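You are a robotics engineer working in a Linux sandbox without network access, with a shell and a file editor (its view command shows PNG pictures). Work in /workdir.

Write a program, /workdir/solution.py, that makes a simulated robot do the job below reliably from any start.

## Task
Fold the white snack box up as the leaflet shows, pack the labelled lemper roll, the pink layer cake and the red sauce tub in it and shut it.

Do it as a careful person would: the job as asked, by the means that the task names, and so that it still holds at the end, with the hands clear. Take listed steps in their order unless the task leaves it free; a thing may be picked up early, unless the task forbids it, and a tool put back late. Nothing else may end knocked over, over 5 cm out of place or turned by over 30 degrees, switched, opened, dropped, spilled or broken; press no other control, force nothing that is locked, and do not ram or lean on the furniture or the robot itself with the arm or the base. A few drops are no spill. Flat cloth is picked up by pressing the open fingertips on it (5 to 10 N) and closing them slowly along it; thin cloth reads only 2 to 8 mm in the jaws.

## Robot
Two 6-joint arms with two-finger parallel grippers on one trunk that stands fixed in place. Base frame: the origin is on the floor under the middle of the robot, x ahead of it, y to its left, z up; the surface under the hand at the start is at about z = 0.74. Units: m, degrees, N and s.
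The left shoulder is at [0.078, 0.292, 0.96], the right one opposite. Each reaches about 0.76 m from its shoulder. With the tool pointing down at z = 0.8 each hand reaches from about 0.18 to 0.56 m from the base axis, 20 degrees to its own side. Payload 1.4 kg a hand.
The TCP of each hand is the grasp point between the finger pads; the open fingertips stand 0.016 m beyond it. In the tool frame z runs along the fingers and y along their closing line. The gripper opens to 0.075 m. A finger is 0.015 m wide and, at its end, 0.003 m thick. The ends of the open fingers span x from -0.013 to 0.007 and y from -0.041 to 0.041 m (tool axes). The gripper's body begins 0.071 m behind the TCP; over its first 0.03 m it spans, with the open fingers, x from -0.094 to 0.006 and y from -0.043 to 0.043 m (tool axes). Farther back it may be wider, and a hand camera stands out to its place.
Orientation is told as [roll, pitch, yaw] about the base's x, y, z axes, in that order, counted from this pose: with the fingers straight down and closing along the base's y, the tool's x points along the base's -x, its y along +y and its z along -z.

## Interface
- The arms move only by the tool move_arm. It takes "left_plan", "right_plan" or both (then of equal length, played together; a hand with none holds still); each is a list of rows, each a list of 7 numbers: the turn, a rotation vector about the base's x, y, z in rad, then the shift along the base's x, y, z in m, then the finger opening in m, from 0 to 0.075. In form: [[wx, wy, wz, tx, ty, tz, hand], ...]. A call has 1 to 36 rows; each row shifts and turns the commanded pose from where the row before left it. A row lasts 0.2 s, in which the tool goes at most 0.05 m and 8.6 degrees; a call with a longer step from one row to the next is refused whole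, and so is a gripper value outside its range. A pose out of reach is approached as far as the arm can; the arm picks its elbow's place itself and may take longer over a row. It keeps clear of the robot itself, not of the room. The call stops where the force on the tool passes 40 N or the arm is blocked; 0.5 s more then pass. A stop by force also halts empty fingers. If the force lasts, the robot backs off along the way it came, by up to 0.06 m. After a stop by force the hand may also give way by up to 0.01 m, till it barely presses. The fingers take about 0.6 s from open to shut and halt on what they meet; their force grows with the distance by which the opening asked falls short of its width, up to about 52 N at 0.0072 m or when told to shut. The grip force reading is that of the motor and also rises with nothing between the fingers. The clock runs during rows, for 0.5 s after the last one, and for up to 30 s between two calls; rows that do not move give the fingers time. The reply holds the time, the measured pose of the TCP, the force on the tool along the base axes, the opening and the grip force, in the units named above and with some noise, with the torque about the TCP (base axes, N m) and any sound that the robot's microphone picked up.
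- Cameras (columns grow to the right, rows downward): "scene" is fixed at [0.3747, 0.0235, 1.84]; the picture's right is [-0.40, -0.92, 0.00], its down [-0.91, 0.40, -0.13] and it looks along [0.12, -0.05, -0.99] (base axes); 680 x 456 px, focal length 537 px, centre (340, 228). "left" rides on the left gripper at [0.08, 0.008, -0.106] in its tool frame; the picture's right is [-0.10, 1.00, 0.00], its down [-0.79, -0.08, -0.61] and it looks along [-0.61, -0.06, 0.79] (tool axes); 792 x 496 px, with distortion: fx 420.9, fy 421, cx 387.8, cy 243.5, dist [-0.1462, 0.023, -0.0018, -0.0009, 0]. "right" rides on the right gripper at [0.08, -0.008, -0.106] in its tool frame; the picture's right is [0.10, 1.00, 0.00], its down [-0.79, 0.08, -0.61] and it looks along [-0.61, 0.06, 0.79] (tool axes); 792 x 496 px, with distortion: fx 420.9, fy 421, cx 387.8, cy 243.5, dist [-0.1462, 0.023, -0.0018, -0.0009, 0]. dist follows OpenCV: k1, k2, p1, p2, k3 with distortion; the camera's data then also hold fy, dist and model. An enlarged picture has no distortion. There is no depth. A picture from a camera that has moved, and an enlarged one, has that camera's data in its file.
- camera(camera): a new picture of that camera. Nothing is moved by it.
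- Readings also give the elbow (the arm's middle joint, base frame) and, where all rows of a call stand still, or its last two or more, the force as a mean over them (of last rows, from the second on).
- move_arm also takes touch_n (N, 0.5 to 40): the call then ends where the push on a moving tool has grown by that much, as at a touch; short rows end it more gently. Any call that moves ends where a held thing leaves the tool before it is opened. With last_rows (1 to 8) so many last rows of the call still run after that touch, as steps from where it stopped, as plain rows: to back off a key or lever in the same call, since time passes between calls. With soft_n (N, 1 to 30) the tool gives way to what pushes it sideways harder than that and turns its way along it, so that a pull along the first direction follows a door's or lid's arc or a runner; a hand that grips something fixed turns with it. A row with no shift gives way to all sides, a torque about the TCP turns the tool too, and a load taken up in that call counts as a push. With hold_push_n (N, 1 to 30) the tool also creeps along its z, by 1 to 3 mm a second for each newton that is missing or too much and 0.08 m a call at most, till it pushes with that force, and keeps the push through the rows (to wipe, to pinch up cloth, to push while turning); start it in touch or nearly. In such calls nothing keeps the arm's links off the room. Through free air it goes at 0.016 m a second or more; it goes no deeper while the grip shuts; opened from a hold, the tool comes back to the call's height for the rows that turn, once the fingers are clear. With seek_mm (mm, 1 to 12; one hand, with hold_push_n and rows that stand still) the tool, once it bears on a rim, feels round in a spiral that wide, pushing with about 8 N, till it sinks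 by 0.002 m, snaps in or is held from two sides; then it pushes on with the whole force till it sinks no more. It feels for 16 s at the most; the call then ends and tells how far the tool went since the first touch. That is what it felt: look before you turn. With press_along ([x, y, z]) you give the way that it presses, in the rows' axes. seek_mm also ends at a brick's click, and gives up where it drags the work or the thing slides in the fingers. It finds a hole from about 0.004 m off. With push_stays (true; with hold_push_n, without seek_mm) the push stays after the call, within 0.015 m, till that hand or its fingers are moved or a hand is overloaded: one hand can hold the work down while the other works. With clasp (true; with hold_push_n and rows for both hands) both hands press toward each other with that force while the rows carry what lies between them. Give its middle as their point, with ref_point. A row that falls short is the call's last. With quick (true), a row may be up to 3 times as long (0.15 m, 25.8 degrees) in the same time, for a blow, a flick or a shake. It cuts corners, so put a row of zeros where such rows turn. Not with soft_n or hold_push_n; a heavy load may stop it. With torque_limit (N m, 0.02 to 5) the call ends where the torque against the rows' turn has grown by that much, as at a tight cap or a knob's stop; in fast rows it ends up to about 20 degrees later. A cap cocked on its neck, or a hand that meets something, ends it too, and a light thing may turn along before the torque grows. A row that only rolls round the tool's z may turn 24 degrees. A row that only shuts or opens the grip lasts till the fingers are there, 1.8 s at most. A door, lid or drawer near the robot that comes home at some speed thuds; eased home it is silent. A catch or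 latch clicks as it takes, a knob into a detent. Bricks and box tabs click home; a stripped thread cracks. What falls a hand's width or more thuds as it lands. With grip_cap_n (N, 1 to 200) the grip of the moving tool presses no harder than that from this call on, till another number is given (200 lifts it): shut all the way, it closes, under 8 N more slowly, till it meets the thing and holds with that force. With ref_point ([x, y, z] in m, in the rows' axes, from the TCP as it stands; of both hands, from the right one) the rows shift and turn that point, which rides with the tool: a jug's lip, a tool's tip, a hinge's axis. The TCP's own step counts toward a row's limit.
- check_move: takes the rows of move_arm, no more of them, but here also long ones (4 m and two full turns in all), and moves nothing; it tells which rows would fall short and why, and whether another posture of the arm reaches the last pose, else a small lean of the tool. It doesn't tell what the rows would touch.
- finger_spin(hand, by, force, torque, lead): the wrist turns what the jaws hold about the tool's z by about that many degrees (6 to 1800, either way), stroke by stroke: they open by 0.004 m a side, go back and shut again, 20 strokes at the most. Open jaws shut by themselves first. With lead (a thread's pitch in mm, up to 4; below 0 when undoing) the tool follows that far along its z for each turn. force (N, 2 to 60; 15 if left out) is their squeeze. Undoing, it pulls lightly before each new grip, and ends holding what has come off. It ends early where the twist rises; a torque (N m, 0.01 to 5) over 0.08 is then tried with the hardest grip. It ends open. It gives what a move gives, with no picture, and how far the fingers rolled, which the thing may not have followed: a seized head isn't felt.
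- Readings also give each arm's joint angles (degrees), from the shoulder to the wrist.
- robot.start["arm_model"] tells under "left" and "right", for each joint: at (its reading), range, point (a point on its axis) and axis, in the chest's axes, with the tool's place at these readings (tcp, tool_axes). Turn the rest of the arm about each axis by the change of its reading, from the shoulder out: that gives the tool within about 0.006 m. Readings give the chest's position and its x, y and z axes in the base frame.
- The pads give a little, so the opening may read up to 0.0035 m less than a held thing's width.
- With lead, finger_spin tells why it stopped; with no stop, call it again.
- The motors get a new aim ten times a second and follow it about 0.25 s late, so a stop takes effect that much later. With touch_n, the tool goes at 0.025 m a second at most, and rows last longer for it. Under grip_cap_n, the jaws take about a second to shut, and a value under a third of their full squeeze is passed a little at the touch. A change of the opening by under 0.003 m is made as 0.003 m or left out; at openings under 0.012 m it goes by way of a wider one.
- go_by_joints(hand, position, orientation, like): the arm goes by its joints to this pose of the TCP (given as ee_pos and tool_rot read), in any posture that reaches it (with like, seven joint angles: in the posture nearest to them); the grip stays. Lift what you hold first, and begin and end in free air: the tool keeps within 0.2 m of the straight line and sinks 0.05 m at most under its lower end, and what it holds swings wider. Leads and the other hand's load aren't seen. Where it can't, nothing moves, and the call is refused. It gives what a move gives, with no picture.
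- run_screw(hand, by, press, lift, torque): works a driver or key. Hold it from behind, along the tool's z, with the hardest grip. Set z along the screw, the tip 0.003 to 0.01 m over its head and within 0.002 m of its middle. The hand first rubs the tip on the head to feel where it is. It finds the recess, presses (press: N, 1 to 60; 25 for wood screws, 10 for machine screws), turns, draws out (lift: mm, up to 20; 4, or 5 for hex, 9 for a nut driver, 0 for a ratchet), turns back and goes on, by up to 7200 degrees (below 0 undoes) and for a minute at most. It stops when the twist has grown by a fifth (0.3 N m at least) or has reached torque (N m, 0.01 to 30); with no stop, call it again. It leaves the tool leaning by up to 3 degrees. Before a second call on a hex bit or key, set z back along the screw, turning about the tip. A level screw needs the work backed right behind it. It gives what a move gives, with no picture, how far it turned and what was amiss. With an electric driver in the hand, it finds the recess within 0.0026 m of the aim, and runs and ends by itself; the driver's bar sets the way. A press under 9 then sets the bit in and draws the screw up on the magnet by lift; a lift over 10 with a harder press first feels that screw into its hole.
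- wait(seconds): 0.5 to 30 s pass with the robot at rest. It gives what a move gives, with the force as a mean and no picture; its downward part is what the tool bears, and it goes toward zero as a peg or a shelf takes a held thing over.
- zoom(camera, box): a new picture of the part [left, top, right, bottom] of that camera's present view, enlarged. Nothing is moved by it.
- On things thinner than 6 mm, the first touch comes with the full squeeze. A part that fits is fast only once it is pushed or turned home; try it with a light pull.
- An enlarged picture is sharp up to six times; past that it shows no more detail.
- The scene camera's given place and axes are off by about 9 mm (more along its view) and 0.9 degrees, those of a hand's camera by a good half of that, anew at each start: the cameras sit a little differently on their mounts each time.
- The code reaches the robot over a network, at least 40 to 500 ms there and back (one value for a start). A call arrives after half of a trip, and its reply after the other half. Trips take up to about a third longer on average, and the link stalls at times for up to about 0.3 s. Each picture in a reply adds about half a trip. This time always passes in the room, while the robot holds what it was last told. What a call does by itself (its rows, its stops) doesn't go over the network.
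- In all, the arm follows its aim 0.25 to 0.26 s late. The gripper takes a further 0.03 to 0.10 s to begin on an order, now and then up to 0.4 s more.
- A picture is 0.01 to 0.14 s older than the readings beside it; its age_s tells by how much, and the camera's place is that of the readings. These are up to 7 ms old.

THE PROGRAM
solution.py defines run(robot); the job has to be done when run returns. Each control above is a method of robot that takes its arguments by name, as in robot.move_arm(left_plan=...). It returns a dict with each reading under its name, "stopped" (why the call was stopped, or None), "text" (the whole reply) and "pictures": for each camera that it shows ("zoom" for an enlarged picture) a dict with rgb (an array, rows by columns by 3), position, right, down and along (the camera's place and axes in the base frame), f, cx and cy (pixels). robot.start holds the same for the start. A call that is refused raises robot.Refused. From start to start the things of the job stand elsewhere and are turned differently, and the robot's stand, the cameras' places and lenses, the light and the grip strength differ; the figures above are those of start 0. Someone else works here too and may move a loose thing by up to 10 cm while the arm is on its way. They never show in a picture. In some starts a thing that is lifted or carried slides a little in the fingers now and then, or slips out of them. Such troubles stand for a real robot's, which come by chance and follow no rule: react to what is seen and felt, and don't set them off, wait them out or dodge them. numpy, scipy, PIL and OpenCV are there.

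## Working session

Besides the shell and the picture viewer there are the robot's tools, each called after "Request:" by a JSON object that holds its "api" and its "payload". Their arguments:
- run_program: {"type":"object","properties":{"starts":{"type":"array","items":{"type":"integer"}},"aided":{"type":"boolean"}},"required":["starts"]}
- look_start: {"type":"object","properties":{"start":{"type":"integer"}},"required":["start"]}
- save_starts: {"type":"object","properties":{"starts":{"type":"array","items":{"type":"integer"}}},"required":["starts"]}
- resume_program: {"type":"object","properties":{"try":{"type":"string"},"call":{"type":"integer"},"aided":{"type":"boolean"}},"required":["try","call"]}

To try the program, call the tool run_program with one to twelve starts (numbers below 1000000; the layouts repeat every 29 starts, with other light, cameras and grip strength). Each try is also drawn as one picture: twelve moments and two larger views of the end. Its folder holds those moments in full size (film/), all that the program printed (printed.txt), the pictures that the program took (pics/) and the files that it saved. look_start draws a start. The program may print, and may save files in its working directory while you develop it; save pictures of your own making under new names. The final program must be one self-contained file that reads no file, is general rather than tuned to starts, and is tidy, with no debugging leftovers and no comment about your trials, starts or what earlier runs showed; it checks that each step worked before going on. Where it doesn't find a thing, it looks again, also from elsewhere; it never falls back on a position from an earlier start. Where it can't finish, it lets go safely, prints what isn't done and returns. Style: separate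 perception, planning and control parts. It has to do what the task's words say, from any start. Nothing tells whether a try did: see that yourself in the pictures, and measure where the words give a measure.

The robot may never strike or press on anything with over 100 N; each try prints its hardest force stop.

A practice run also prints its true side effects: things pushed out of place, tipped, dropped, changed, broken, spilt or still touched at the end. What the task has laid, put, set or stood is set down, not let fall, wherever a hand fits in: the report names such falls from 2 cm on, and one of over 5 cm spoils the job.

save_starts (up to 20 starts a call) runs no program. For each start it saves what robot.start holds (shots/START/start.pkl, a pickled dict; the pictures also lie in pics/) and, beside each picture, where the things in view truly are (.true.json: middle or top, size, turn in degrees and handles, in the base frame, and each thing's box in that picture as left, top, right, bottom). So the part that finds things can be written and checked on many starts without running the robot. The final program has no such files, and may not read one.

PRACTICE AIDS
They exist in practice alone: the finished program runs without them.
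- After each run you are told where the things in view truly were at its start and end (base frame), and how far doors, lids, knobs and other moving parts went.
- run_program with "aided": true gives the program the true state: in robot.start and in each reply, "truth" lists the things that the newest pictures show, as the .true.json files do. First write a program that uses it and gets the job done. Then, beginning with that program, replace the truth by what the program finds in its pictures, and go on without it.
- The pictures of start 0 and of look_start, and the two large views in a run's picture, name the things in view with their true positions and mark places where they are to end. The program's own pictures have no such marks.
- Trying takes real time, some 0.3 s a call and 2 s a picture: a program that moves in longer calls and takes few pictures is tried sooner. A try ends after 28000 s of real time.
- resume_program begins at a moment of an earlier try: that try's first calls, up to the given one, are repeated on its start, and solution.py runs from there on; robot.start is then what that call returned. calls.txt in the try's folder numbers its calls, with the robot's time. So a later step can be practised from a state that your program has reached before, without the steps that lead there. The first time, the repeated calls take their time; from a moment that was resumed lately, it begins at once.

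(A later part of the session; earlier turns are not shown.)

Request:
{"api": "run_program", "payload": {"starts": [200,201,202,203,204,205,206,207,208,209,210,211], "aided": false}}

```text
start 200: the program ran to its end; ended at 771 s after 382 calls; force stops 1, the hardest at 40 N; side effects: none; picture: runs/106_start200/film.png
truly, at the start (base frame, m): white snack box middle [0.392, -0.144, 0.741], turned -100.0 degrees; labelled lemper roll middle [0.442, 0.226, 0.757], turned 92.0 degrees; white snack box inside top [0.396, -0.144, 0.743], turned -100.0 degrees; pink layer cake middle [0.619, 0.158, 0.751], turned 97.0 degrees; red sauce tub middle [0.482, -0.462, 0.753], turned 95.0 degrees; white snack box left front ear middle [0.321, -0.007, 0.741], turned to -0.0 degrees (shut 90.0, open 0.0); white snack box right front ear middle [0.28, -0.249, 0.741], turned to -0.0 degrees (shut 90.0, open 0.0); white snack box right outer wall middle [0.37, -0.273, 0.741], turned to 0.0 degrees (shut 90.0, open 0.0); white snack box left wall top middle [0.42, 0.021, 0.741], turned to 0.0 degrees (shut 90.0, open 0.0); white snack box front wall middle [0.299, -0.128, 0.741], turned to 0.0 degrees (shut 90.0, open 0.0); white snack box left inner wall middle [0.426, 0.056, 0.741], turned to 0.0 degrees (shut 90.0, open 0.0); white snack box left outer wall middle [0.414, -0.015, 0.741], turned to 0.0 degrees (shut 90.0, open 0.0); white snack box right wall top middle [0.364, -0.308, 0.741], turned to 0.0 degrees (shut 90.0, open 0.0); white snack box right inner wall middle [0.358, -0.343, 0.741], turned to 0.0 degrees (shut 90.0, open 0.0); white snack box right back ear middle [0.463, -0.28, 0.741], turned to 0.0 degrees (shut 90.0, open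 0.0); white snack box back wall middle [0.485, -0.16, 0.741], turned to -0.0 degrees (shut 90.0, open 0.0)
truly, at the end (base frame, m): white snack box middle [0.433, -0.007, 0.741], turned -91.0 degrees; white snack box left wall top middle [0.435, 0.088, 0.806], turned to 90.8 degrees (shut 90.0, open 0.0); white snack box left front ear middle [0.4, 0.088, 0.773], turned to 89.5 degrees (shut 90.0, open 0.0); white snack box right wall top middle [0.432, -0.102, 0.807], turned to 87.7 degrees (shut 90.0, open 0.0); white snack box right front ear middle [0.397, -0.102, 0.773], turned to 89.5 degrees (shut 90.0, open 0.0); white snack box left outer wall middle [0.435, 0.091, 0.774], turned to 89.6 degrees (shut 90.0, open 0.0); white snack box left inner wall middle [0.434, 0.084, 0.774], turned to 88.6 degrees (shut 90.0, open 0.0); white snack box left lid wing middle [0.435, 0.079, 0.78], turned to 91.1 degrees (shut 90.0, open 0.0); white snack box right outer wall middle [0.432, -0.106, 0.774], turned to 89.6 degrees (shut 90.0, open 0.0); white snack box right inner wall middle [0.432, -0.099, 0.775], turned to 91.7 degrees (shut 90.0, open 0.0); white snack box right lid wing middle [0.432, -0.093, 0.78], turned to 91.8 degrees (shut 90.0, open 0.0); white snack box front wall middle [0.371, -0.006, 0.774], turned to 89.2 degrees (shut 90.0, open 0.0); white snack box tuck flap middle [0.374, -0.006, 0.773], turned to 88.6 degrees (shut 90.0, open 0.0); white snack box lid middle [0.433, -0.007, 0.804], turned to 91.0 degrees (shut 90.0, open 0.0)
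truly, parts that move: white snack box left front ear turns from 90 (shut) to 0 (open) degrees: -0 at the start, -0.6 to 91.5 on the way, 89.5 at the end; white snack box right front ear turns from 90 (shut) to 0 (open) degrees: -0 at the start, -0 to 91.4 on the way, 89.5 at the end; white snack box right outer wall turns from 90 (shut) to 0 (open) degrees: 0 at the start, 0 to 90.4 on the way, 89.6 at the end; white snack box left wall top turns from 90 (shut) to 0 (open) degrees: 0 at the start, 0 to 93 on the way, 90.8 at the end; white snack box front wall turns from 90 (shut) to 0 (open) degrees: 0 at the start, -4.3 to 117.4 on the way, 89.2 at the end; white snack box left inner wall turns from 90 (shut) to 0 (open) degrees: 0 at the start, 0 to 107.9 on the way, 88.6 at the end; white snack box left outer wall turns from 90 (shut) to 0 (open) degrees: 0 at the start, -1.7 to 90.2 on the way, 89.6 at the end; white snack box right wall top turns from 90 (shut) to 0 (open) degrees: 0 at the start, 0 to 90.3 on the way, 87.7 at the end
Trying again, for the lemper roll is not where it was.
Trying again, for a pose is out of reach of the left hand.
Trying again, for stopped in row 5 (right hand): the force on the tool passed its limit at 40 N (the readings are from after the stop); the commanded pose is now the measured one.
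The box is folded, packed and shut.

start 201: the program ran to its end; ended at 736 s after 336 calls; force stops 0; side effects: none; picture: runs/106_start201/film.png
truly, at the start (base frame, m): white snack box middle [0.463, -0.175, 0.741], turned -132.0 degrees; labelled lemper roll middle [0.467, 0.205, 0.757], turned 39.0 degrees; white snack box inside top [0.465, -0.177, 0.743], turned -132.0 degrees; pink layer cake middle [0.49, 0.307, 0.751], turned 168.0 degrees; red sauce tub middle [0.527, -0.486, 0.753], turned 107.0 degrees; white snack box right front ear middle [0.312, -0.204, 0.741], turned to -0.0 degrees (shut 90.0, open 0.0); white snack box right outer wall middle [0.375, -0.272, 0.741], turned to 0.0 degrees (shut 90.0, open 0.0); white snack box right wall top middle [0.351, -0.299, 0.741], turned to 0.0 degrees (shut 90.0, open 0.0); white snack box right inner wall middle [0.328, -0.325, 0.741], turned to 0.0 degrees (shut 90.0, open 0.0); white snack box front wall middle [0.393, -0.112, 0.741], turned to 0.0 degrees (shut 90.0, open 0.0); white snack box right back ear middle [0.45, -0.328, 0.741], turned to 0.0 degrees (shut 90.0, open 0.0); white snack box back wall middle [0.533, -0.237, 0.741], turned to -0.0 degrees (shut 90.0, open 0.0); white snack box right lid wing middle [0.528, -0.382, 0.741], turned to 0.0 degrees (shut 90.0, open 0.0); white snack box left front ear middle [0.475, -0.022, 0.741], turned to -0.0 degrees (shut 90.0, open 0.0); white snack box left outer wall middle [0.55, -0.077, 0.741], turned to 0.0 degrees (shut 90.0, open 0.0); white snack box lid middle [0.601, -0.299, 0.741], turned to -0.0 degrees (shut 90.0, open 0.0)
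truly, at the end (base frame, m): white snack box middle [0.424, 0.009, 0.741], turned -86.0 degrees; white snack box left wall top middle [0.417, 0.104, 0.807], turned to 87.5 degrees (shut 90.0, open 0.0); white snack box left front ear middle [0.383, 0.101, 0.773], turned to 89.5 degrees (shut 90.0, open 0.0); white snack box right front ear middle [0.396, -0.088, 0.773], turned to 89.5 degrees (shut 90.0, open 0.0); white snack box right wall top middle [0.431, -0.086, 0.807], turned to 88.0 degrees (shut 90.0, open 0.0); white snack box left outer wall middle [0.417, 0.107, 0.774], turned to 89.6 degrees (shut 90.0, open 0.0); white snack box right outer wall middle [0.431, -0.089, 0.774], turned to 89.6 degrees (shut 90.0, open 0.0); white snack box left inner wall middle [0.417, 0.1, 0.775], turned to 91.9 degrees (shut 90.0, open 0.0); white snack box left lid wing middle [0.418, 0.095, 0.78], turned to 92.3 degrees (shut 90.0, open 0.0); white snack box right inner wall middle [0.43, -0.082, 0.775], turned to 91.3 degrees (shut 90.0, open 0.0); white snack box right lid wing middle [0.43, -0.077, 0.78], turned to 92.3 degrees (shut 90.0, open 0.0); white snack box front wall middle [0.362, 0.005, 0.774], turned to 89.2 degrees (shut 90.0, open 0.0); white snack box tuck flap middle [0.365, 0.005, 0.773], turned to 88.6 degrees (shut 90.0, open 0.0)
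truly, parts that move: white snack box right front ear turns from 90 (shut) to 0 (open) degrees: -0 at the start, -0 to 91.4 on the way, 89.5 at the end; white snack box right outer wall turns from 90 (shut) to 0 (open) degrees: 0 at the start, 0 to 90.4 on the way, 89.6 at the end; white snack box right wall top turns from 90 (shut) to 0 (open) degrees: 0 at the start, -0.1 to 90.5 on the way, 88 at the end; white snack box right inner wall turns from 90 (shut) to 0 (open) degrees: 0 at the start, 0 to 118.9 on the way, 91.3 at the end; white snack box front wall turns from 90 (shut) to 0 (open) degrees: 0 at the start, -2.7 to 117.2 on the way, 89.2 at the end; white snack box right back ear turns from 90 (shut) to 0 (open) degrees: 0 at the start, -1.5 to 120.3 on the way, 89.6 at the end; white snack box back wall turns from 90 (shut) to 0 (open) degrees: -0 at the start, -0 to 138.6 on the way, 91.2 at the end; white snack box right lid wing turns from 90 (shut) to 0 (open) degrees: 0 at the start, 0 to 172 on the way, 92.3 at the end
The box is folded, packed and shut.

start 202: the program ran to its end; ended at 780 s after 411 calls; force stops 0; side effects: none; picture: runs/106_start202/film.png
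truly, at the start (base frame, m): white snack box middle [0.458, -0.007, 0.741], turned 179.0 degrees; labelled lemper roll middle [0.537, 0.311, 0.757], turned -80.0 degrees; white snack box inside top [0.458, -0.011, 0.743], turned 179.0 degrees; pink layer cake middle [0.326, 0.187, 0.751], turned 53.0 degrees; red sauce tub middle [0.518, -0.384, 0.753], turned -85.0 degrees; white snack box right front ear middle [0.338, 0.088, 0.741], turned to -0.0 degrees (shut 90.0, open 0.0); white snack box right back ear middle [0.334, -0.097, 0.741], turned to 0.0 degrees (shut 90.0, open 0.0); white snack box right inner wall middle [0.256, -0.003, 0.741], turned to 0.0 degrees (shut 90.0, open 0.0); white snack box right wall top middle [0.292, -0.004, 0.741], turned to 0.0 degrees (shut 90.0, open 0.0); white snack box right outer wall middle [0.327, -0.004, 0.741], turned to 0.0 degrees (shut 90.0, open 0.0); white snack box right lid wing middle [0.343, -0.192, 0.741], turned to 0.0 degrees (shut 90.0, open 0.0); white snack box front wall middle [0.461, 0.086, 0.741], turned to 0.0 degrees (shut 90.0, open 0.0); white snack box back wall middle [0.456, -0.101, 0.741], turned to -0.0 degrees (shut 90.0, open 0.0); white snack box lid middle [0.454, -0.194, 0.741], turned to -0.0 degrees (shut 90.0, open 0.0); white snack box tuck flap middle [0.452, -0.282, 0.741], turned to -0.0 degrees (shut 90.0, open 0.0); white snack box left front ear middle [0.583, 0.083, 0.741], turned to -0.0 degrees (shut 90.0, open 0.0)
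truly, at the end (base frame, m): white snack box middle [0.43, 0.003, 0.741], turned -88.0 degrees; white snack box left wall top middle [0.427, 0.098, 0.807], turned to 86.9 degrees (shut 90.0, open 0.0); white snack box left front ear middle [0.393, 0.097, 0.773], turned to 89.5 degrees (shut 90.0, open 0.0); white snack box left outer wall middle [0.427, 0.101, 0.774], turned to 89.6 degrees (shut 90.0, open 0.0); white snack box left inner wall middle [0.427, 0.094, 0.775], turned to 92.5 degrees (shut 90.0, open 0.0); white snack box right front ear middle [0.399, -0.093, 0.773], turned to 89.5 degrees (shut 90.0, open 0.0); white snack box left lid wing middle [0.428, 0.09, 0.78], turned to 91.1 degrees (shut 90.0, open 0.0); white snack box right wall top middle [0.433, -0.092, 0.807], turned to 88.2 degrees (shut 90.0, open 0.0); white snack box right outer wall middle [0.433, -0.095, 0.774], turned to 89.6 degrees (shut 90.0, open 0.0); white snack box right inner wall middle [0.433, -0.088, 0.775], turned to 91.1 degrees (shut 90.0, open 0.0); white snack box right lid wing middle [0.433, -0.083, 0.78], turned to 91.1 degrees (shut 90.0, open 0.0); white snack box front wall middle [0.368, 0.001, 0.774], turned to 89.2 degrees (shut 90.0, open 0.0); white snack box tuck flap middle [0.371, 0.001, 0.773], turned to 88.6 degrees (shut 90.0, open 0.0); white snack box lid middle [0.43, 0.003, 0.804], turned to 91.1 degrees (shut 90.0, open 0.0)
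truly, parts that move: white snack box right front ear turns from 90 (shut) to 0 (open) degrees: -0 at the start, -0 to 91.2 on the way, 89.5 at the end; white snack box right back ear turns from 90 (shut) to 0 (open) degrees: 0 at the start, -1.5 to 118.1 on the way, 89.5 at the end; white snack box right inner wall turns from 90 (shut) to 0 (open) degrees: 0 at the start, -0.1 to 114.8 on the way, 91.1 at the end; white snack box right wall top turns from 90 (shut) to 0 (open) degrees: 0 at the start, -0.1 to 90.6 on the way, 88.2 at the end; white snack box right outer wall turns from 90 (shut) to 0 (open) degrees: 0 at the start, 0 to 90.4 on the way, 89.6 at the end; white snack box right lid wing turns from 90 (shut) to 0 (open) degrees: 0 at the start, 0 to 172 on the way, 91.1 at the end; white snack box front wall turns from 90 (shut) to 0 (open) degrees: 0 at the start, -4.1 to 117.2 on the way, 89.2 at the end; white snack box back wall turns from 90 (shut) to 0 (open) degrees: -0 at the start, -0 to 138.9 on the way, 91.1 at the end
Trying again, for there is no way to get the layer cake into the box.
Trying again, for there is no way to get the layer cake into the box.
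The box is folded, packed and shut.

start 203: the program ran to its end; ended at 680 s after 367 calls; force stops 0; side effects: none; picture: runs/106_start203/film.png
truly, at the start (base frame, m): white snack box middle [0.48, 0.056, 0.741], turned 171.0 degrees; labelled lemper roll middle [0.337, 0.284, 0.757], turned -145.0 degrees; white snack box inside top [0.48, 0.052, 0.743], turned 171.0 degrees; pink layer cake middle [0.568, 0.292, 0.751], turned -109.0 degrees; red sauce tub middle [0.408, -0.314, 0.753], turned 42.0 degrees; white snack box right lid wing middle [0.342, -0.112, 0.741], turned to 0.0 degrees (shut 90.0, open 0.0); white snack box right front ear middle [0.374, 0.167, 0.741], turned to -0.0 degrees (shut 90.0, open 0.0); white snack box right back ear middle [0.345, -0.016, 0.741], turned to 0.0 degrees (shut 90.0, open 0.0); white snack box right wall top middle [0.316, 0.082, 0.741], turned to 0.0 degrees (shut 90.0, open 0.0); white snack box lid middle [0.452, -0.128, 0.741], turned to -0.0 degrees (shut 90.0, open 0.0); white snack box right inner wall middle [0.281, 0.087, 0.741], turned to 0.0 degrees (shut 90.0, open 0.0); white snack box right outer wall middle [0.351, 0.076, 0.741], turned to -0.0 degrees (shut 90.0, open 0.0); white snack box back wall middle [0.466, -0.037, 0.741], turned to -0.0 degrees (shut 90.0, open 0.0); white snack box tuck flap middle [0.438, -0.216, 0.741], turned to -0.0 degrees (shut 90.0, open 0.0); white snack box front wall middle [0.495, 0.149, 0.741], turned to 0.0 degrees (shut 90.0, open 0.0); white snack box left lid wing middle [0.562, -0.146, 0.741], turned to 0.0 degrees (shut 90.0, open 0.0)
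truly, at the end (base frame, m): white snack box middle [0.424, 0.0, 0.741], turned -87.0 degrees; white snack box left wall top middle [0.42, 0.095, 0.807], turned to 87.4 degrees (shut 90.0, open 0.0); white snack box left front ear middle [0.386, 0.094, 0.773], turned to 89.5 degrees (shut 90.0, open 0.0); white snack box left outer wall middle [0.42, 0.099, 0.774], turned to 89.6 degrees (shut 90.0, open 0.0); white snack box right front ear middle [0.394, -0.096, 0.773], turned to 89.5 degrees (shut 90.0, open 0.0); white snack box right wall top middle [0.428, -0.095, 0.807], turned to 87.6 degrees (shut 90.0, open 0.0); white snack box left inner wall middle [0.42, 0.092, 0.775], turned to 92.0 degrees (shut 90.0, open 0.0); white snack box left lid wing middle [0.421, 0.087, 0.78], turned to 91.8 degrees (shut 90.0, open 0.0); white snack box right outer wall middle [0.429, -0.098, 0.774], turned to 89.6 degrees (shut 90.0, open 0.0); white snack box right inner wall middle [0.428, -0.091, 0.775], turned to 91.7 degrees (shut 90.0, open 0.0); white snack box right lid wing middle [0.428, -0.086, 0.78], turned to 91.0 degrees (shut 90.0, open 0.0); white snack box front wall middle [0.362, -0.002, 0.774], turned to 89.2 degrees (shut 90.0, open 0.0); white snack box tuck flap middle [0.365, -0.002, 0.773], turned to 88.6 degrees (shut 90.0, open 0.0); white snack box lid middle [0.424, 0.0, 0.804], turned to 91.0 degrees (shut 90.0, open 0.0)
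truly, parts that move: white snack box right lid wing turns from 90 (shut) to 0 (open) degrees: 0 at the start, 0 to 172 on the way, 91 at the end; white snack box right front ear turns from 90 (shut) to 0 (open) degrees: -0 at the start, -0 to 91.4 on the way, 89.5 at the end; white snack box right back ear turns from 90 (shut) to 0 (open) degrees: 0 at the start, -1.1 to 116.6 on the way, 89.5 at the end; white snack box right wall top turns from 90 (shut) to 0 (open) degrees: 0 at the start, -0.1 to 90.3 on the way, 87.6 at the end; white snack box lid turns from 90 (shut) to 0 (open) degrees: -0 at the start, -4 to 91.1 on the way, 91 at the end; white snack box right inner wall turns from 90 (shut) to 0 (open) degrees: 0 at the start, -0.1 to 119.7 on the way, 91.7 at the end; white snack box right outer wall turns from 90 (shut) to 0 (open) degrees: -0 at the start, -0 to 90.4 on the way, 89.6 at the end; white snack box back wall turns from 90 (shut) to 0 (open) degrees: -0 at the start, -0 to 139.2 on the way, 91.2 at the end
Trying again, for the layer cake is not where it was.
Trying again, for stopped in row 13 (left hand): the held thing left the tool; the commanded pose is now the measured one.
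The box is folded, packed and shut.

start 204: the program ran to its end; ended at 707 s after 349 calls; force stops 0; side effects: none; picture: runs/106_start204/film.png
truly, at the start (base frame, m): white snack box middle [0.511, -0.169, 0.741], turned -15.0 degrees; labelled lemper roll middle [0.362, 0.315, 0.757], turned 37.0 degrees; white snack box inside top [0.512, -0.165, 0.743], turned -15.0 degrees; pink layer cake middle [0.5, 0.241, 0.751], turned 10.0 degrees; red sauce tub middle [0.418, -0.35, 0.753], turned 137.0 degrees; white snack box left inner wall middle [0.316, -0.117, 0.741], turned to 0.0 degrees (shut 90.0, open 0.0); white snack box left wall top middle [0.35, -0.126, 0.741], turned to 0.0 degrees (shut 90.0, open 0.0); white snack box left front ear middle [0.369, -0.227, 0.741], turned to -0.0 degrees (shut 90.0, open 0.0); white snack box left outer wall middle [0.384, -0.135, 0.741], turned to 0.0 degrees (shut 90.0, open 0.0); white snack box left lid wing middle [0.452, 0.04, 0.741], turned to 0.0 degrees (shut 90.0, open 0.0); white snack box left back ear middle [0.417, -0.048, 0.741], turned to 0.0 degrees (shut 90.0, open 0.0); white snack box front wall middle [0.487, -0.26, 0.741], turned to 0.0 degrees (shut 90.0, open 0.0); white snack box back wall middle [0.535, -0.078, 0.741], turned to -0.0 degrees (shut 90.0, open 0.0); white snack box lid middle [0.559, 0.011, 0.741], turned to -0.0 degrees (shut 90.0, open 0.0); white snack box tuck flap middle [0.582, 0.097, 0.741], turned to -0.0 degrees (shut 90.0, open 0.0); white snack box right front ear middle [0.605, -0.29, 0.741], turned to -0.0 degrees (shut 90.0, open 0.0)
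truly, at the end (base frame, m): white snack box middle [0.425, -0.008, 0.741], turned -91.0 degrees; white snack box left wall top middle [0.426, 0.087, 0.807], turned to 87.8 degrees (shut 90.0, open 0.0); white snack box right wall top middle [0.423, -0.103, 0.806], turned to 91.5 degrees (shut 90.0, open 0.0); white snack box right front ear middle [0.389, -0.102, 0.773], turned to 89.5 degrees (shut 90.0, open 0.0); white snack box left outer wall middle [0.426, 0.091, 0.774], turned to 89.6 degrees (shut 90.0, open 0.0); white snack box left inner wall middle [0.426, 0.084, 0.775], turned to 91.6 degrees (shut 90.0, open 0.0); white snack box right outer wall middle [0.423, -0.106, 0.774], turned to 89.6 degrees (shut 90.0, open 0.0); white snack box left lid wing middle [0.427, 0.078, 0.78], turned to 92.6 degrees (shut 90.0, open 0.0); white snack box right inner wall middle [0.423, -0.099, 0.774], turned to 87.9 degrees (shut 90.0, open 0.0); white snack box right lid wing middle [0.424, -0.094, 0.78], turned to 92.2 degrees (shut 90.0, open 0.0); white snack box front wall middle [0.363, -0.007, 0.774], turned to 89.2 degrees (shut 90.0, open 0.0); white snack box tuck flap middle [0.366, -0.007, 0.773], turned to 88.6 degrees (shut 90.0, open 0.0)
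truly, parts that move: white snack box left inner wall turns from 90 (shut) to 0 (open) degrees: 0 at the start, 0 to 120.4 on the way, 91.6 at the end; white snack box left wall top turns from 90 (shut) to 0 (open) degrees: 0 at the start, 0 to 90.5 on the way, 87.8 at the end; white snack box left front ear turns from 90 (shut) to 0 (open) degrees: -0 at the start, -0 to 91.6 on the way, 89.5 at the end; white snack box left outer wall turns from 90 (shut) to 0 (open) degrees: 0 at the start, 0 to 90.4 on the way, 89.6 at the end; white snack box left lid wing turns from 90 (shut) to 0 (open) degrees: 0 at the start, 0 to 172 on the way, 92.6 at the end; white snack box left back ear turns from 90 (shut) to 0 (open) degrees: 0 at the start, -1.1 to 115 on the way, 89.6 at the end; white snack box front wall turns from 90 (shut) to 0 (open) degrees: 0 at the start, -3 to 117.5 on the way, 89.2 at the end; white snack box back wall turns from 90 (shut) to 0 (open) degrees: -0 at the start, -0 to 138.5 on the way, 91.1 at the end
Trying again, for the sauce tub is not where it was.
The box is folded, packed and shut.

start 205: the program ran to its end; ended at 711 s after 332 calls; force stops 1, the hardest at 40 N; side effects: none; picture: runs/106_start205/film.png
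truly, at the start (base frame, m): white snack box middle [0.414, -0.182, 0.741], turned -107.0 degrees; labelled lemper roll middle [0.627, 0.177, 0.757], turned -125.0 degrees; white snack box inside top [0.417, -0.183, 0.743], turned -107.0 degrees; pink layer cake middle [0.351, 0.27, 0.751], turned 28.0 degrees; red sauce tub middle [0.54, -0.434, 0.753], turned -152.0 degrees; white snack box left front ear middle [0.36, -0.038, 0.741], turned to -0.0 degrees (shut 90.0, open 0.0); white snack box front wall middle [0.324, -0.155, 0.741], turned to 0.0 degrees (shut 90.0, open 0.0); white snack box left inner wall middle [0.471, 0.012, 0.741], turned to 0.0 degrees (shut 90.0, open 0.0); white snack box left wall top middle [0.461, -0.022, 0.741], turned to 0.0 degrees (shut 90.0, open 0.0); white snack box right front ear middle [0.29, -0.273, 0.741], turned to -0.0 degrees (shut 90.0, open 0.0); white snack box left outer wall middle [0.451, -0.057, 0.741], turned to 0.0 degrees (shut 90.0, open 0.0); white snack box right outer wall middle [0.376, -0.308, 0.741], turned to 0.0 degrees (shut 90.0, open 0.0); white snack box right wall top middle [0.366, -0.342, 0.741], turned to 0.0 degrees (shut 90.0, open 0.0); white snack box right inner wall middle [0.356, -0.376, 0.741], turned to 0.0 degrees (shut 90.0, open 0.0); white snack box back wall middle [0.504, -0.209, 0.741], turned to -0.0 degrees (shut 90.0, open 0.0); white snack box left back ear middle [0.537, -0.091, 0.741], turned to 0.0 degrees (shut 90.0, open 0.0)
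truly, at the end (base frame, m): white snack box middle [0.441, 0.009, 0.741], turned -87.0 degrees; white snack box left wall top middle [0.437, 0.104, 0.807], turned to 87.1 degrees (shut 90.0, open 0.0); white snack box left front ear middle [0.402, 0.102, 0.773], turned to 89.5 degrees (shut 90.0, open 0.0); white snack box left outer wall middle [0.437, 0.107, 0.774], turned to 89.6 degrees (shut 90.0, open 0.0); white snack box left inner wall middle [0.437, 0.1, 0.775], turned to 92.2 degrees (shut 90.0, open 0.0); white snack box left lid wing middle [0.438, 0.095, 0.78], turned to 91.5 degrees (shut 90.0, open 0.0); white snack box right front ear middle [0.411, -0.088, 0.773], turned to 89.5 degrees (shut 90.0, open 0.0); white snack box right wall top middle [0.445, -0.087, 0.807], turned to 87.9 degrees (shut 90.0, open 0.0); white snack box right outer wall middle [0.446, -0.09, 0.774], turned to 89.6 degrees (shut 90.0, open 0.0); white snack box right inner wall middle [0.445, -0.083, 0.775], turned to 91.5 degrees (shut 90.0, open 0.0); white snack box right lid wing middle [0.445, -0.078, 0.78], turned to 91.6 degrees (shut 90.0, open 0.0); white snack box front wall middle [0.379, 0.006, 0.774], turned to 89.2 degrees (shut 90.0, open 0.0); white snack box tuck flap middle [0.382, 0.006, 0.773], turned to 88.6 degrees (shut 90.0, open 0.0); white snack box lid middle [0.441, 0.009, 0.804], turned to 91.1 degrees (shut 90.0, open 0.0)
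truly, parts that move: white snack box left front ear turns from 90 (shut) to 0 (open) degrees: -0 at the start, -0 to 91.2 on the way, 89.5 at the end; white snack box front wall turns from 90 (shut) to 0 (open) degrees: 0 at the start, -3 to 116.8 on the way, 89.2 at the end; white snack box left inner wall turns from 90 (shut) to 0 (open) degrees: 0 at the start, 0 to 110.1 on the way, 92.2 at the end; white snack box left wall top turns from 90 (shut) to 0 (open) degrees: 0 at the start, 0 to 90.4 on the way, 87.1 at the end; white snack box right front ear turns from 90 (shut) to 0 (open) degrees: -0 at the start, -0 to 91.3 on the way, 89.5 at the end; white snack box left outer wall turns from 90 (shut) to 0 (open) degrees: 0 at the start, -2 to 90.1 on the way, 89.6 at the end; white snack box right outer wall turns from 90 (shut) to 0 (open) degrees: 0 at the start, 0 to 90.4 on the way, 89.6 at the end; white snack box right wall top turns from 90 (shut) to 0 (open) degrees: 0 at the start, -0.1 to 90.5 on the way, 87.9 at the end
The box is folded, packed and shut.

start 206: the program ran to its end; ended at 775 s after 349 calls; force stops 0; side effects: none; picture: runs/106_start206/film.png
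truly, at the start (base frame, m): white snack box middle [0.321, -0.121, 0.741], turned -111.0 degrees; labelled lemper roll middle [0.46, 0.319, 0.757], turned -119.0 degrees; white snack box inside top [0.325, -0.122, 0.743], turned -111.0 degrees; pink layer cake middle [0.229, 0.192, 0.751], turned -141.0 degrees; red sauce tub middle [0.331, -0.39, 0.753], turned 122.0 degrees; white snack box back wall middle [0.409, -0.155, 0.741], turned to -0.0 degrees (shut 90.0, open 0.0); white snack box right back ear middle [0.363, -0.269, 0.741], turned to 0.0 degrees (shut 90.0, open 0.0); white snack box right outer wall middle [0.273, -0.243, 0.741], turned to 0.0 degrees (shut 90.0, open 0.0); white snack box lid middle [0.495, -0.189, 0.741], turned to -0.0 degrees (shut 90.0, open 0.0); white snack box right wall top middle [0.26, -0.276, 0.741], turned to 0.0 degrees (shut 90.0, open 0.0); white snack box right lid wing middle [0.455, -0.293, 0.741], turned to 0.0 degrees (shut 90.0, open 0.0); white snack box front wall middle [0.234, -0.087, 0.741], turned to 0.0 degrees (shut 90.0, open 0.0); white snack box left back ear middle [0.452, -0.041, 0.741], turned to 0.0 degrees (shut 90.0, open 0.0); white snack box left front ear middle [0.28, 0.027, 0.741], turned to -0.0 degrees (shut 90.0, open 0.0); white snack box right front ear middle [0.19, -0.201, 0.741], turned to -0.0 degrees (shut 90.0, open 0.0); white snack box right inner wall middle [0.247, -0.309, 0.741], turned to 0.0 degrees (shut 90.0, open 0.0)
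truly, at the end (base frame, m): white snack box middle [0.44, 0.009, 0.741], turned -88.0 degrees; white snack box left wall top middle [0.436, 0.104, 0.807], turned to 87.5 degrees (shut 90.0, open 0.0); white snack box left front ear middle [0.402, 0.102, 0.773], turned to 89.5 degrees (shut 90.0, open 0.0); white snack box right wall top middle [0.443, -0.087, 0.807], turned to 88.3 degrees (shut 90.0, open 0.0); white snack box right front ear middle [0.409, -0.088, 0.773], turned to 89.5 degrees (shut 90.0, open 0.0); white snack box left outer wall middle [0.436, 0.107, 0.774], turned to 89.6 degrees (shut 90.0, open 0.0); white snack box right outer wall middle [0.444, -0.09, 0.774], turned to 89.6 degrees (shut 90.0, open 0.0); white snack box left inner wall middle [0.436, 0.1, 0.775], turned to 91.9 degrees (shut 90.0, open 0.0); white snack box left lid wing middle [0.437, 0.095, 0.78], turned to 92.2 degrees (shut 90.0, open 0.0); white snack box right inner wall middle [0.443, -0.083, 0.775], turned to 91.0 degrees (shut 90.0, open 0.0); white snack box right lid wing middle [0.443, -0.078, 0.78], turned to 91.3 degrees (shut 90.0, open 0.0); white snack box front wall middle [0.378, 0.006, 0.774], turned to 89.2 degrees (shut 90.0, open 0.0); white snack box tuck flap middle [0.381, 0.006, 0.773], turned to 88.6 degrees (shut 90.0, open 0.0); white snack box lid middle [0.44, 0.009, 0.804], turned to 91.0 degrees (shut 90.0, open 0.0)
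truly, parts that move: white snack box back wall turns from 90 (shut) to 0 (open) degrees: -0 at the start, -0 to 138.6 on the way, 91.2 at the end; white snack box right back ear turns from 90 (shut) to 0 (open) degrees: 0 at the start, -1 to 119.7 on the way, 89.5 at the end; white snack box right outer wall turns from 90 (shut) to 0 (open) degrees: 0 at the start, 0 to 90.4 on the way, 89.6 at the end; white snack box lid turns from 90 (shut) to 0 (open) degrees: -0 at the start, -4.1 to 91 on the way, 91 at the end; white snack box right wall top turns from 90 (shut) to 0 (open) degrees: 0 at the start, 0 to 90.6 on the way, 88.3 at the end; white snack box right lid wing turns from 90 (shut) to 0 (open) degrees: 0 at the start, 0 to 172 on the way, 91.3 at the end; white snack box front wall turns from 90 (shut) to 0 (open) degrees: 0 at the start, -2.8 to 116.8 on the way, 89.2 at the end; white snack box left back ear turns from 90 (shut) to 0 (open) degrees: 0 at the start, -2.4 to 89.6 on the way, 89.6 at the end
The box is folded, packed and shut.

start 207: the program ran to its end; ended at 743 s after 340 calls; force stops 0; side effects: none; picture: runs/106_start207/film.png
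truly, at the start (base frame, m): white snack box middle [0.437, -0.146, 0.741], turned -152.0 degrees; labelled lemper roll middle [0.506, 0.13, 0.757], turned 96.0 degrees; white snack box inside top [0.439, -0.149, 0.743], turned -152.0 degrees; pink layer cake middle [0.65, 0.2, 0.751], turned -111.0 degrees; red sauce tub middle [0.35, -0.476, 0.753], turned -108.0 degrees; white snack box right front ear middle [0.286, -0.121, 0.741], turned to -0.0 degrees (shut 90.0, open 0.0); white snack box right outer wall middle [0.321, -0.207, 0.741], turned to 0.0 degrees (shut 90.0, open 0.0); white snack box right wall top middle [0.29, -0.223, 0.741], turned to 0.0 degrees (shut 90.0, open 0.0); white snack box right inner wall middle [0.259, -0.24, 0.741], turned to 0.0 degrees (shut 90.0, open 0.0); white snack box front wall middle [0.394, -0.063, 0.741], turned to 0.0 degrees (shut 90.0, open 0.0); white snack box right back ear middle [0.372, -0.285, 0.741], turned to 0.0 degrees (shut 90.0, open 0.0); white snack box back wall middle [0.481, -0.229, 0.741], turned to -0.0 degrees (shut 90.0, open 0.0); white snack box right lid wing middle [0.426, -0.363, 0.741], turned to 0.0 degrees (shut 90.0, open 0.0); white snack box left front ear middle [0.502, -0.007, 0.741], turned to -0.0 degrees (shut 90.0, open 0.0); white snack box left outer wall middle [0.553, -0.085, 0.741], turned to 0.0 degrees (shut 90.0, open 0.0); white snack box lid middle [0.524, -0.311, 0.741], turned to -0.0 degrees (shut 90.0, open 0.0)
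truly, at the end (base frame, m): white snack box middle [0.424, 0.008, 0.741], turned -86.0 degrees; white snack box left wall top middle [0.418, 0.103, 0.807], turned to 88.6 degrees (shut 90.0, open 0.0); white snack box right wall top middle [0.43, -0.087, 0.807], turned to 88.0 degrees (shut 90.0, open 0.0); white snack box left front ear middle [0.383, 0.101, 0.773], turned to 89.5 degrees (shut 90.0, open 0.0); white snack box left outer wall middle [0.418, 0.106, 0.774], turned to 89.6 degrees (shut 90.0, open 0.0); white snack box right outer wall middle [0.43, -0.091, 0.774], turned to 89.6 degrees (shut 90.0, open 0.0); white snack box left inner wall middle [0.418, 0.099, 0.775], turned to 90.8 degrees (shut 90.0, open 0.0); white snack box right inner wall middle [0.429, -0.083, 0.775], turned to 91.3 degrees (shut 90.0, open 0.0); white snack box left lid wing middle [0.419, 0.094, 0.78], turned to 92.4 degrees (shut 90.0, open 0.0); white snack box right lid wing middle [0.429, -0.079, 0.78], turned to 90.7 degrees (shut 90.0, open 0.0); white snack box front wall middle [0.362, 0.004, 0.774], turned to 89.2 degrees (shut 90.0, open 0.0); white snack box tuck flap middle [0.365, 0.004, 0.773], turned to 88.6 degrees (shut 90.0, open 0.0)
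truly, parts that move: white snack box right front ear turns from 90 (shut) to 0 (open) degrees: -0 at the start, -0 to 91.2 on the way, 89.5 at the end; white snack box right outer wall turns from 90 (shut) to 0 (open) degrees: 0 at the start, 0 to 90.3 on the way, 89.6 at the end; white snack box right wall top turns from 90 (shut) to 0 (open) degrees: 0 at the start, 0 to 90.4 on the way, 88 at the end; white snack box right inner wall turns from 90 (shut) to 0 (open) degrees: 0 at the start, 0 to 115.3 on the way, 91.3 at the end; white snack box front wall turns from 90 (shut) to 0 (open) degrees: 0 at the start, -3.3 to 116.8 on the way, 89.2 at the end; white snack box right back ear turns from 90 (shut) to 0 (open) degrees: 0 at the start, -1.5 to 117.8 on the way, 89.5 at the end; white snack box back wall turns from 90 (shut) to 0 (open) degrees: -0 at the start, -0 to 138.6 on the way, 91.2 at the end; white snack box right lid wing turns from 90 (shut) to 0 (open) degrees: 0 at the start, 0 to 172 on the way, 90.7 at the end
The box is folded, packed and shut.

start 208: the program ran to its end; ended at 683 s after 343 calls; force stops 0; side effects: none; picture: runs/106_start208/film.png
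truly, at the start (base frame, m): white snack box middle [0.445, -0.192, 0.741], turned -10.0 degrees; labelled lemper roll middle [0.243, 0.081, 0.757], turned -167.0 degrees; white snack box inside top [0.446, -0.188, 0.743], turned -10.0 degrees; pink layer cake middle [0.246, 0.201, 0.751], turned -155.0 degrees; red sauce tub middle [0.401, -0.572, 0.753], turned 132.0 degrees; white snack box left front ear middle [0.308, -0.262, 0.741], turned to -0.0 degrees (shut 90.0, open 0.0); white snack box left back ear middle [0.341, -0.079, 0.741], turned to 0.0 degrees (shut 90.0, open 0.0); white snack box left outer wall middle [0.316, -0.169, 0.741], turned to 0.0 degrees (shut 90.0, open 0.0); white snack box left wall top middle [0.281, -0.163, 0.741], turned to 0.0 degrees (shut 90.0, open 0.0); white snack box left lid wing middle [0.369, 0.012, 0.741], turned to 0.0 degrees (shut 90.0, open 0.0); white snack box left inner wall middle [0.246, -0.156, 0.741], turned to 0.0 degrees (shut 90.0, open 0.0); white snack box front wall middle [0.429, -0.284, 0.741], turned to 0.0 degrees (shut 90.0, open 0.0); white snack box lid middle [0.478, -0.008, 0.741], turned to -0.0 degrees (shut 90.0, open 0.0); white snack box back wall middle [0.462, -0.099, 0.741], turned to -0.0 degrees (shut 90.0, open 0.0); white snack box tuck flap middle [0.494, 0.079, 0.741], turned to -0.0 degrees (shut 90.0, open 0.0); white snack box right front ear middle [0.549, -0.305, 0.741], turned to -0.0 degrees (shut 90.0, open 0.0)
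truly, at the end (base frame, m): white snack box middle [0.424, 0.004, 0.741], turned -87.0 degrees; white snack box left wall top middle [0.419, 0.1, 0.807], turned to 88.0 degrees (shut 90.0, open 0.0); white snack box right wall top middle [0.43, -0.091, 0.807], turned to 87.7 degrees (shut 90.0, open 0.0); white snack box left outer wall middle [0.419, 0.103, 0.774], turned to 89.6 degrees (shut 90.0, open 0.0); white snack box left inner wall middle [0.419, 0.096, 0.775], turned to 91.4 degrees (shut 90.0, open 0.0); white snack box left lid wing middle [0.42, 0.091, 0.78], turned to 91.2 degrees (shut 90.0, open 0.0); white snack box right outer wall middle [0.43, -0.094, 0.774], turned to 89.6 degrees (shut 90.0, open 0.0); white snack box right inner wall middle [0.43, -0.087, 0.775], turned to 91.6 degrees (shut 90.0, open 0.0); white snack box right lid wing middle [0.43, -0.082, 0.78], turned to 91.4 degrees (shut 90.0, open 0.0); white snack box front wall middle [0.363, 0.001, 0.774], turned to 89.2 degrees (shut 90.0, open 0.0); white snack box tuck flap middle [0.366, 0.001, 0.773], turned to 88.6 degrees (shut 90.0, open 0.0); white snack box lid middle [0.425, 0.004, 0.804], turned to 91.0 degrees (shut 90.0, open 0.0)
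truly, parts that move: white snack box left front ear turns from 90 (shut) to 0 (open) degrees: -0 at the start, -0 to 91.6 on the way, 89.5 at the end; white snack box left back ear turns from 90 (shut) to 0 (open) degrees: 0 at the start, -1.1 to 114.9 on the way, 89.6 at the end; white snack box left outer wall turns from 90 (shut) to 0 (open) degrees: 0 at the start, -1.8 to 90.3 on the way, 89.6 at the end; white snack box left wall top turns from 90 (shut) to 0 (open) degrees: 0 at the start, 0 to 90.5 on the way, 88 at the end; white snack box left lid wing turns from 90 (shut) to 0 (open) degrees: 0 at the start, 0 to 172 on the way, 91.2 at the end; white snack box left inner wall turns from 90 (shut) to 0 (open) degrees: 0 at the start, 0 to 111.1 on the way, 91.4 at the end; white snack box front wall turns from 90 (shut) to 0 (open) degrees: 0 at the start, -5.7 to 116.8 on the way, 89.2 at the end; white snack box lid turns from 90 (shut) to 0 (open) degrees: -0 at the start, -4.6 to 91.1 on the way, 91 at the end
The box is folded, packed and shut.

start 209: the program ran to its end; ended at 655 s after 342 calls; force stops 1, the hardest at 40 N; side effects: none; picture: runs/106_start209/film.png
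truly, at the start (base frame, m): white snack box middle [0.442, -0.213, 0.741], turned 22.0 degrees; labelled lemper roll middle [0.406, 0.289, 0.757], turned -80.0 degrees; white snack box inside top [0.44, -0.209, 0.743], turned 22.0 degrees; pink layer cake middle [0.533, 0.129, 0.751], turned -86.0 degrees; red sauce tub middle [0.543, -0.484, 0.753], turned 79.0 degrees; white snack box left outer wall middle [0.32, -0.262, 0.741], turned to -0.0 degrees (shut 90.0, open 0.0); white snack box left wall top middle [0.287, -0.276, 0.741], turned to -0.0 degrees (shut 90.0, open 0.0); white snack box left inner wall middle [0.255, -0.289, 0.741], turned to -0.0 degrees (shut 90.0, open 0.0); white snack box left back ear middle [0.293, -0.173, 0.741], turned to 0.0 degrees (shut 90.0, open 0.0); white snack box left front ear middle [0.363, -0.345, 0.741], turned to -0.0 degrees (shut 90.0, open 0.0); white snack box back wall middle [0.406, -0.125, 0.741], turned to -0.0 degrees (shut 90.0, open 0.0); white snack box left lid wing middle [0.268, -0.081, 0.741], turned to 0.0 degrees (shut 90.0, open 0.0); white snack box front wall middle [0.477, -0.3, 0.741], turned to 0.0 degrees (shut 90.0, open 0.0); white snack box lid middle [0.372, -0.04, 0.741], turned to -0.0 degrees (shut 90.0, open 0.0); white snack box right outer wall middle [0.563, -0.163, 0.741], turned to 0.0 degrees (shut 90.0, open 0.0); white snack box right back ear middle [0.52, -0.081, 0.741], turned to 0.0 degrees (shut 90.0, open 0.0)
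truly, at the end (base frame, m): white snack box middle [0.439, -0.011, 0.741], turned -91.0 degrees; white snack box left wall top middle [0.44, 0.084, 0.807], turned to 87.2 degrees (shut 90.0, open 0.0); white snack box left front ear middle [0.406, 0.084, 0.773], turned to 89.5 degrees (shut 90.0, open 0.0); white snack box left outer wall middle [0.44, 0.087, 0.774], turned to 89.6 degrees (shut 90.0, open 0.0); white snack box left inner wall middle [0.44, 0.08, 0.775], turned to 92.2 degrees (shut 90.0, open 0.0); white snack box left lid wing middle [0.441, 0.075, 0.78], turned to 91.0 degrees (shut 90.0, open 0.0); white snack box right wall top middle [0.438, -0.107, 0.807], turned to 89.0 degrees (shut 90.0, open 0.0); white snack box right outer wall middle [0.438, -0.11, 0.774], turned to 89.6 degrees (shut 90.0, open 0.0); white snack box right inner wall middle [0.438, -0.103, 0.775], turned to 90.4 degrees (shut 90.0, open 0.0); white snack box right lid wing middle [0.439, -0.098, 0.78], turned to 91.5 degrees (shut 90.0, open 0.0); white snack box front wall middle [0.377, -0.011, 0.774], turned to 89.2 degrees (shut 90.0, open 0.0); white snack box tuck flap middle [0.38, -0.011, 0.773], turned to 88.6 degrees (shut 90.0, open 0.0); white snack box lid middle [0.44, -0.011, 0.804], turned to 91.1 degrees (shut 90.0, open 0.0)
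truly, parts that move: white snack box left outer wall turns from 90 (shut) to 0 (open) degrees: -0 at the start, -0 to 90.3 on the way, 89.6 at the end; white snack box left wall top turns from 90 (shut) to 0 (open) degrees: -0 at the start, -0 to 89.2 on the way, 87.2 at the end; white snack box left inner wall turns from 90 (shut) to 0 (open) degrees: -0 at the start, -0 to 113.4 on the way, 92.2 at the end; white snack box left back ear turns from 90 (shut) to 0 (open) degrees: 0 at the start, -0.7 to 117.3 on the way, 89.6 at the end; white snack box left front ear turns from 90 (shut) to 0 (open) degrees: -0 at the start, -0 to 90.8 on the way, 89.5 at the end; white snack box back wall turns from 90 (shut) to 0 (open) degrees: -0 at the start, -0 to 139.1 on the way, 91.1 at the end; white snack box left lid wing turns from 90 (shut) to 0 (open) degrees: 0 at the start, 0 to 172 on the way, 91 at the end; white snack box front wall turns from 90 (shut) to 0 (open) degrees: 0 at the start, -5.4 to 117.4 on the way, 89.2 at the end
The box is folded, packed and shut.

start 210: the program ran to its end; ended at 665 s after 328 calls; force stops 0; side effects: none; picture: runs/106_start210/film.png
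truly, at the start (base frame, m): white snack box middle [0.406, -0.023, 0.741], turned -108.0 degrees; labelled lemper roll middle [0.441, 0.279, 0.757], turned 91.0 degrees; white snack box inside top [0.41, -0.024, 0.743], turned -108.0 degrees; pink layer cake middle [0.597, 0.166, 0.751], turned 163.0 degrees; red sauce tub middle [0.382, -0.372, 0.753], turned 173.0 degrees; white snack box right front ear middle [0.281, -0.112, 0.741], turned to -0.0 degrees (shut 90.0, open 0.0); white snack box left front ear middle [0.355, 0.122, 0.741], turned to -0.0 degrees (shut 90.0, open 0.0); white snack box right outer wall middle [0.367, -0.148, 0.741], turned to 0.0 degrees (shut 90.0, open 0.0); white snack box front wall middle [0.317, 0.005, 0.741], turned to 0.0 degrees (shut 90.0, open 0.0); white snack box right wall top middle [0.356, -0.182, 0.741], turned to 0.0 degrees (shut 90.0, open 0.0); white snack box right inner wall middle [0.345, -0.216, 0.741], turned to 0.0 degrees (shut 90.0, open 0.0); white snack box left outer wall middle [0.446, 0.102, 0.741], turned to 0.0 degrees (shut 90.0, open 0.0); white snack box left wall top middle [0.457, 0.136, 0.741], turned to 0.0 degrees (shut 90.0, open 0.0); white snack box left inner wall middle [0.467, 0.17, 0.741], turned to 0.0 degrees (shut 90.0, open 0.0); white snack box right back ear middle [0.458, -0.168, 0.741], turned to 0.0 degrees (shut 90.0, open 0.0); white snack box back wall middle [0.496, -0.051, 0.741], turned to -0.0 degrees (shut 90.0, open 0.0)
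truly, at the end (base frame, m): white snack box middle [0.436, 0.005, 0.741], turned -89.0 degrees; white snack box left wall top middle [0.434, 0.1, 0.807], turned to 87.6 degrees (shut 90.0, open 0.0); white snack box left front ear middle [0.399, 0.1, 0.773], turned to 89.5 degrees (shut 90.0, open 0.0); white snack box right wall top middle [0.438, -0.09, 0.807], turned to 87.8 degrees (shut 90.0, open 0.0); white snack box right front ear middle [0.404, -0.091, 0.773], turned to 89.5 degrees (shut 90.0, open 0.0); white snack box left outer wall middle [0.433, 0.104, 0.774], turned to 89.6 degrees (shut 90.0, open 0.0); white snack box left inner wall middle [0.434, 0.097, 0.775], turned to 91.8 degrees (shut 90.0, open 0.0); white snack box right outer wall middle [0.438, -0.093, 0.774], turned to 89.6 degrees (shut 90.0, open 0.0); white snack box left lid wing middle [0.434, 0.092, 0.78], turned to 90.5 degrees (shut 90.0, open 0.0); white snack box right inner wall middle [0.438, -0.086, 0.775], turned to 91.6 degrees (shut 90.0, open 0.0); white snack box right lid wing middle [0.438, -0.082, 0.78], turned to 89.9 degrees (shut 90.0, open 0.0); white snack box front wall middle [0.374, 0.004, 0.774], turned to 89.2 degrees (shut 90.0, open 0.0); white snack box tuck flap middle [0.377, 0.004, 0.773], turned to 88.6 degrees (shut 90.0, open 0.0); white snack box lid middle [0.436, 0.005, 0.804], turned to 91.0 degrees (shut 90.0, open 0.0)
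truly, parts that move: white snack box right front ear turns from 90 (shut) to 0 (open) degrees: -0 at the start, -0 to 91 on the way, 89.5 at the end; white snack box left front ear turns from 90 (shut) to 0 (open) degrees: -0 at the start, -0 to 91.1 on the way, 89.5 at the end; white snack box right outer wall turns from 90 (shut) to 0 (open) degrees: 0 at the start, 0 to 90.4 on the way, 89.6 at the end; white snack box front wall turns from 90 (shut) to 0 (open) degrees: 0 at the start, -5.7 to 116.7 on the way, 89.2 at the end; white snack box right wall top turns from 90 (shut) to 0 (open) degrees: 0 at the start, 0 to 90.5 on the way, 87.8 at the end; white snack box right inner wall turns from 90 (shut) to 0 (open) degrees: 0 at the start, 0 to 118.6 on the way, 91.6 at the end; white snack box left outer wall turns from 90 (shut) to 0 (open) degrees: 0 at the start, -1.6 to 90.1 on the way, 89.6 at the end; white snack box left wall top turns from 90 (shut) to 0 (open) degrees: 0 at the start, 0 to 90.5 on the way, 87.6 at the end
The box is folded, packed and shut.

start 211: the program ran to its end; ended at 703 s after 348 calls; force stops 0; side effects: none; picture: runs/106_start211/film.png
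truly, at the start (base frame, m): white snack box middle [0.346, -0.155, 0.741], turned -89.0 degrees; labelled lemper roll middle [0.389, 0.161, 0.757], turned 149.0 degrees; white snack box inside top [0.35, -0.155, 0.743], turned -89.0 degrees; pink layer cake middle [0.448, 0.078, 0.751], turned -124.0 degrees; red sauce tub middle [0.282, -0.449, 0.753], turned -166.0 degrees; white snack box left inner wall middle [0.342, 0.047, 0.741], turned to 0.0 degrees (shut 90.0, open 0.0); white snack box left wall top middle [0.343, 0.012, 0.741], turned to 0.0 degrees (shut 90.0, open 0.0); white snack box left front ear middle [0.251, -0.035, 0.741], turned to -0.0 degrees (shut 90.0, open 0.0); white snack box left outer wall middle [0.344, -0.024, 0.741], turned to 0.0 degrees (shut 90.0, open 0.0); white snack box right outer wall middle [0.349, -0.286, 0.741], turned to 0.0 degrees (shut 90.0, open 0.0); white snack box right wall top middle [0.35, -0.322, 0.741], turned to 0.0 degrees (shut 90.0, open 0.0); white snack box right front ear middle [0.256, -0.279, 0.741], turned to -0.0 degrees (shut 90.0, open 0.0); white snack box right inner wall middle [0.35, -0.357, 0.741], turned to 0.0 degrees (shut 90.0, open 0.0); white snack box right back ear middle [0.441, -0.276, 0.741], turned to 0.0 degrees (shut 90.0, open 0.0); white snack box front wall middle [0.253, -0.157, 0.741], turned to 0.0 degrees (shut 90.0, open 0.0); white snack box left back ear middle [0.437, -0.031, 0.741], turned to 0.0 degrees (shut 90.0, open 0.0)
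truly, at the end (base frame, m): white snack box middle [0.432, 0.005, 0.741], turned -87.0 degrees; white snack box left wall top middle [0.427, 0.1, 0.807], turned to 87.8 degrees (shut 90.0, open 0.0); white snack box right front ear middle [0.403, -0.092, 0.773], turned to 89.5 degrees (shut 90.0, open 0.0); white snack box right wall top middle [0.437, -0.09, 0.807], turned to 88.0 degrees (shut 90.0, open 0.0); white snack box left outer wall middle [0.427, 0.103, 0.774], turned to 89.6 degrees (shut 90.0, open 0.0); white snack box left inner wall middle [0.428, 0.096, 0.775], turned to 91.6 degrees (shut 90.0, open 0.0); white snack box right outer wall middle [0.437, -0.094, 0.774], turned to 89.6 degrees (shut 90.0, open 0.0); white snack box left lid wing middle [0.428, 0.091, 0.78], turned to 90.3 degrees (shut 90.0, open 0.0); white snack box right inner wall middle [0.437, -0.087, 0.775], turned to 91.4 degrees (shut 90.0, open 0.0); white snack box right lid wing middle [0.437, -0.082, 0.78], turned to 91.4 degrees (shut 90.0, open 0.0); white snack box front wall middle [0.37, 0.002, 0.774], turned to 89.2 degrees (shut 90.0, open 0.0); white snack box tuck flap middle [0.373, 0.002, 0.773], turned to 88.6 degrees (shut 90.0, open 0.0)
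truly, parts that move: white snack box left inner wall turns from 90 (shut) to 0 (open) degrees: 0 at the start, 0 to 120.1 on the way, 91.6 at the end; white snack box left wall top turns from 90 (shut) to 0 (open) degrees: 0 at the start, 0 to 89.8 on the way, 87.8 at the end; white snack box left front ear turns from 90 (shut) to 0 (open) degrees: -0 at the start, -0 to 92.9 on the way, 89.5 at the end; white snack box left outer wall turns from 90 (shut) to 0 (open) degrees: 0 at the start, -1.9 to 90.4 on the way, 89.6 at the end; white snack box right outer wall turns from 90 (shut) to 0 (open) degrees: 0 at the start, -1.9 to 90 on the way, 89.6 at the end; white snack box right wall top turns from 90 (shut) to 0 (open) degrees: 0 at the start, 0 to 90.2 on the way, 88 at the end; white snack box right front ear turns from 90 (shut) to 0 (open) degrees: -0 at the start, -0.3 to 93 on the way, 89.5 at the end; white snack box right inner wall turns from 90 (shut) to 0 (open) degrees: 0 at the start, 0 to 109.8 on the way, 91.4 at the end
The box is folded, packed and shut.
```

```bash
cd /workdir && cp solution.py /tmp/solution106.py && cp solution.py dev/solution106.py && ls runs/106_start203 && ls runs/106_start203/pics | wc -l && grep -n "left the tool\|thud" runs/106_start2*/calls.txt | head -20; head -5 runs/106_start203/calls.txt
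```

```text
calls.txt
film
film.png
pics
printed.txt
solution.py
252
1 2.5 s move_arm
2 2.5 s camera
3 3.0 s zoom
4 5.8 s move_arm
5 6.6 s go_by_joints
```

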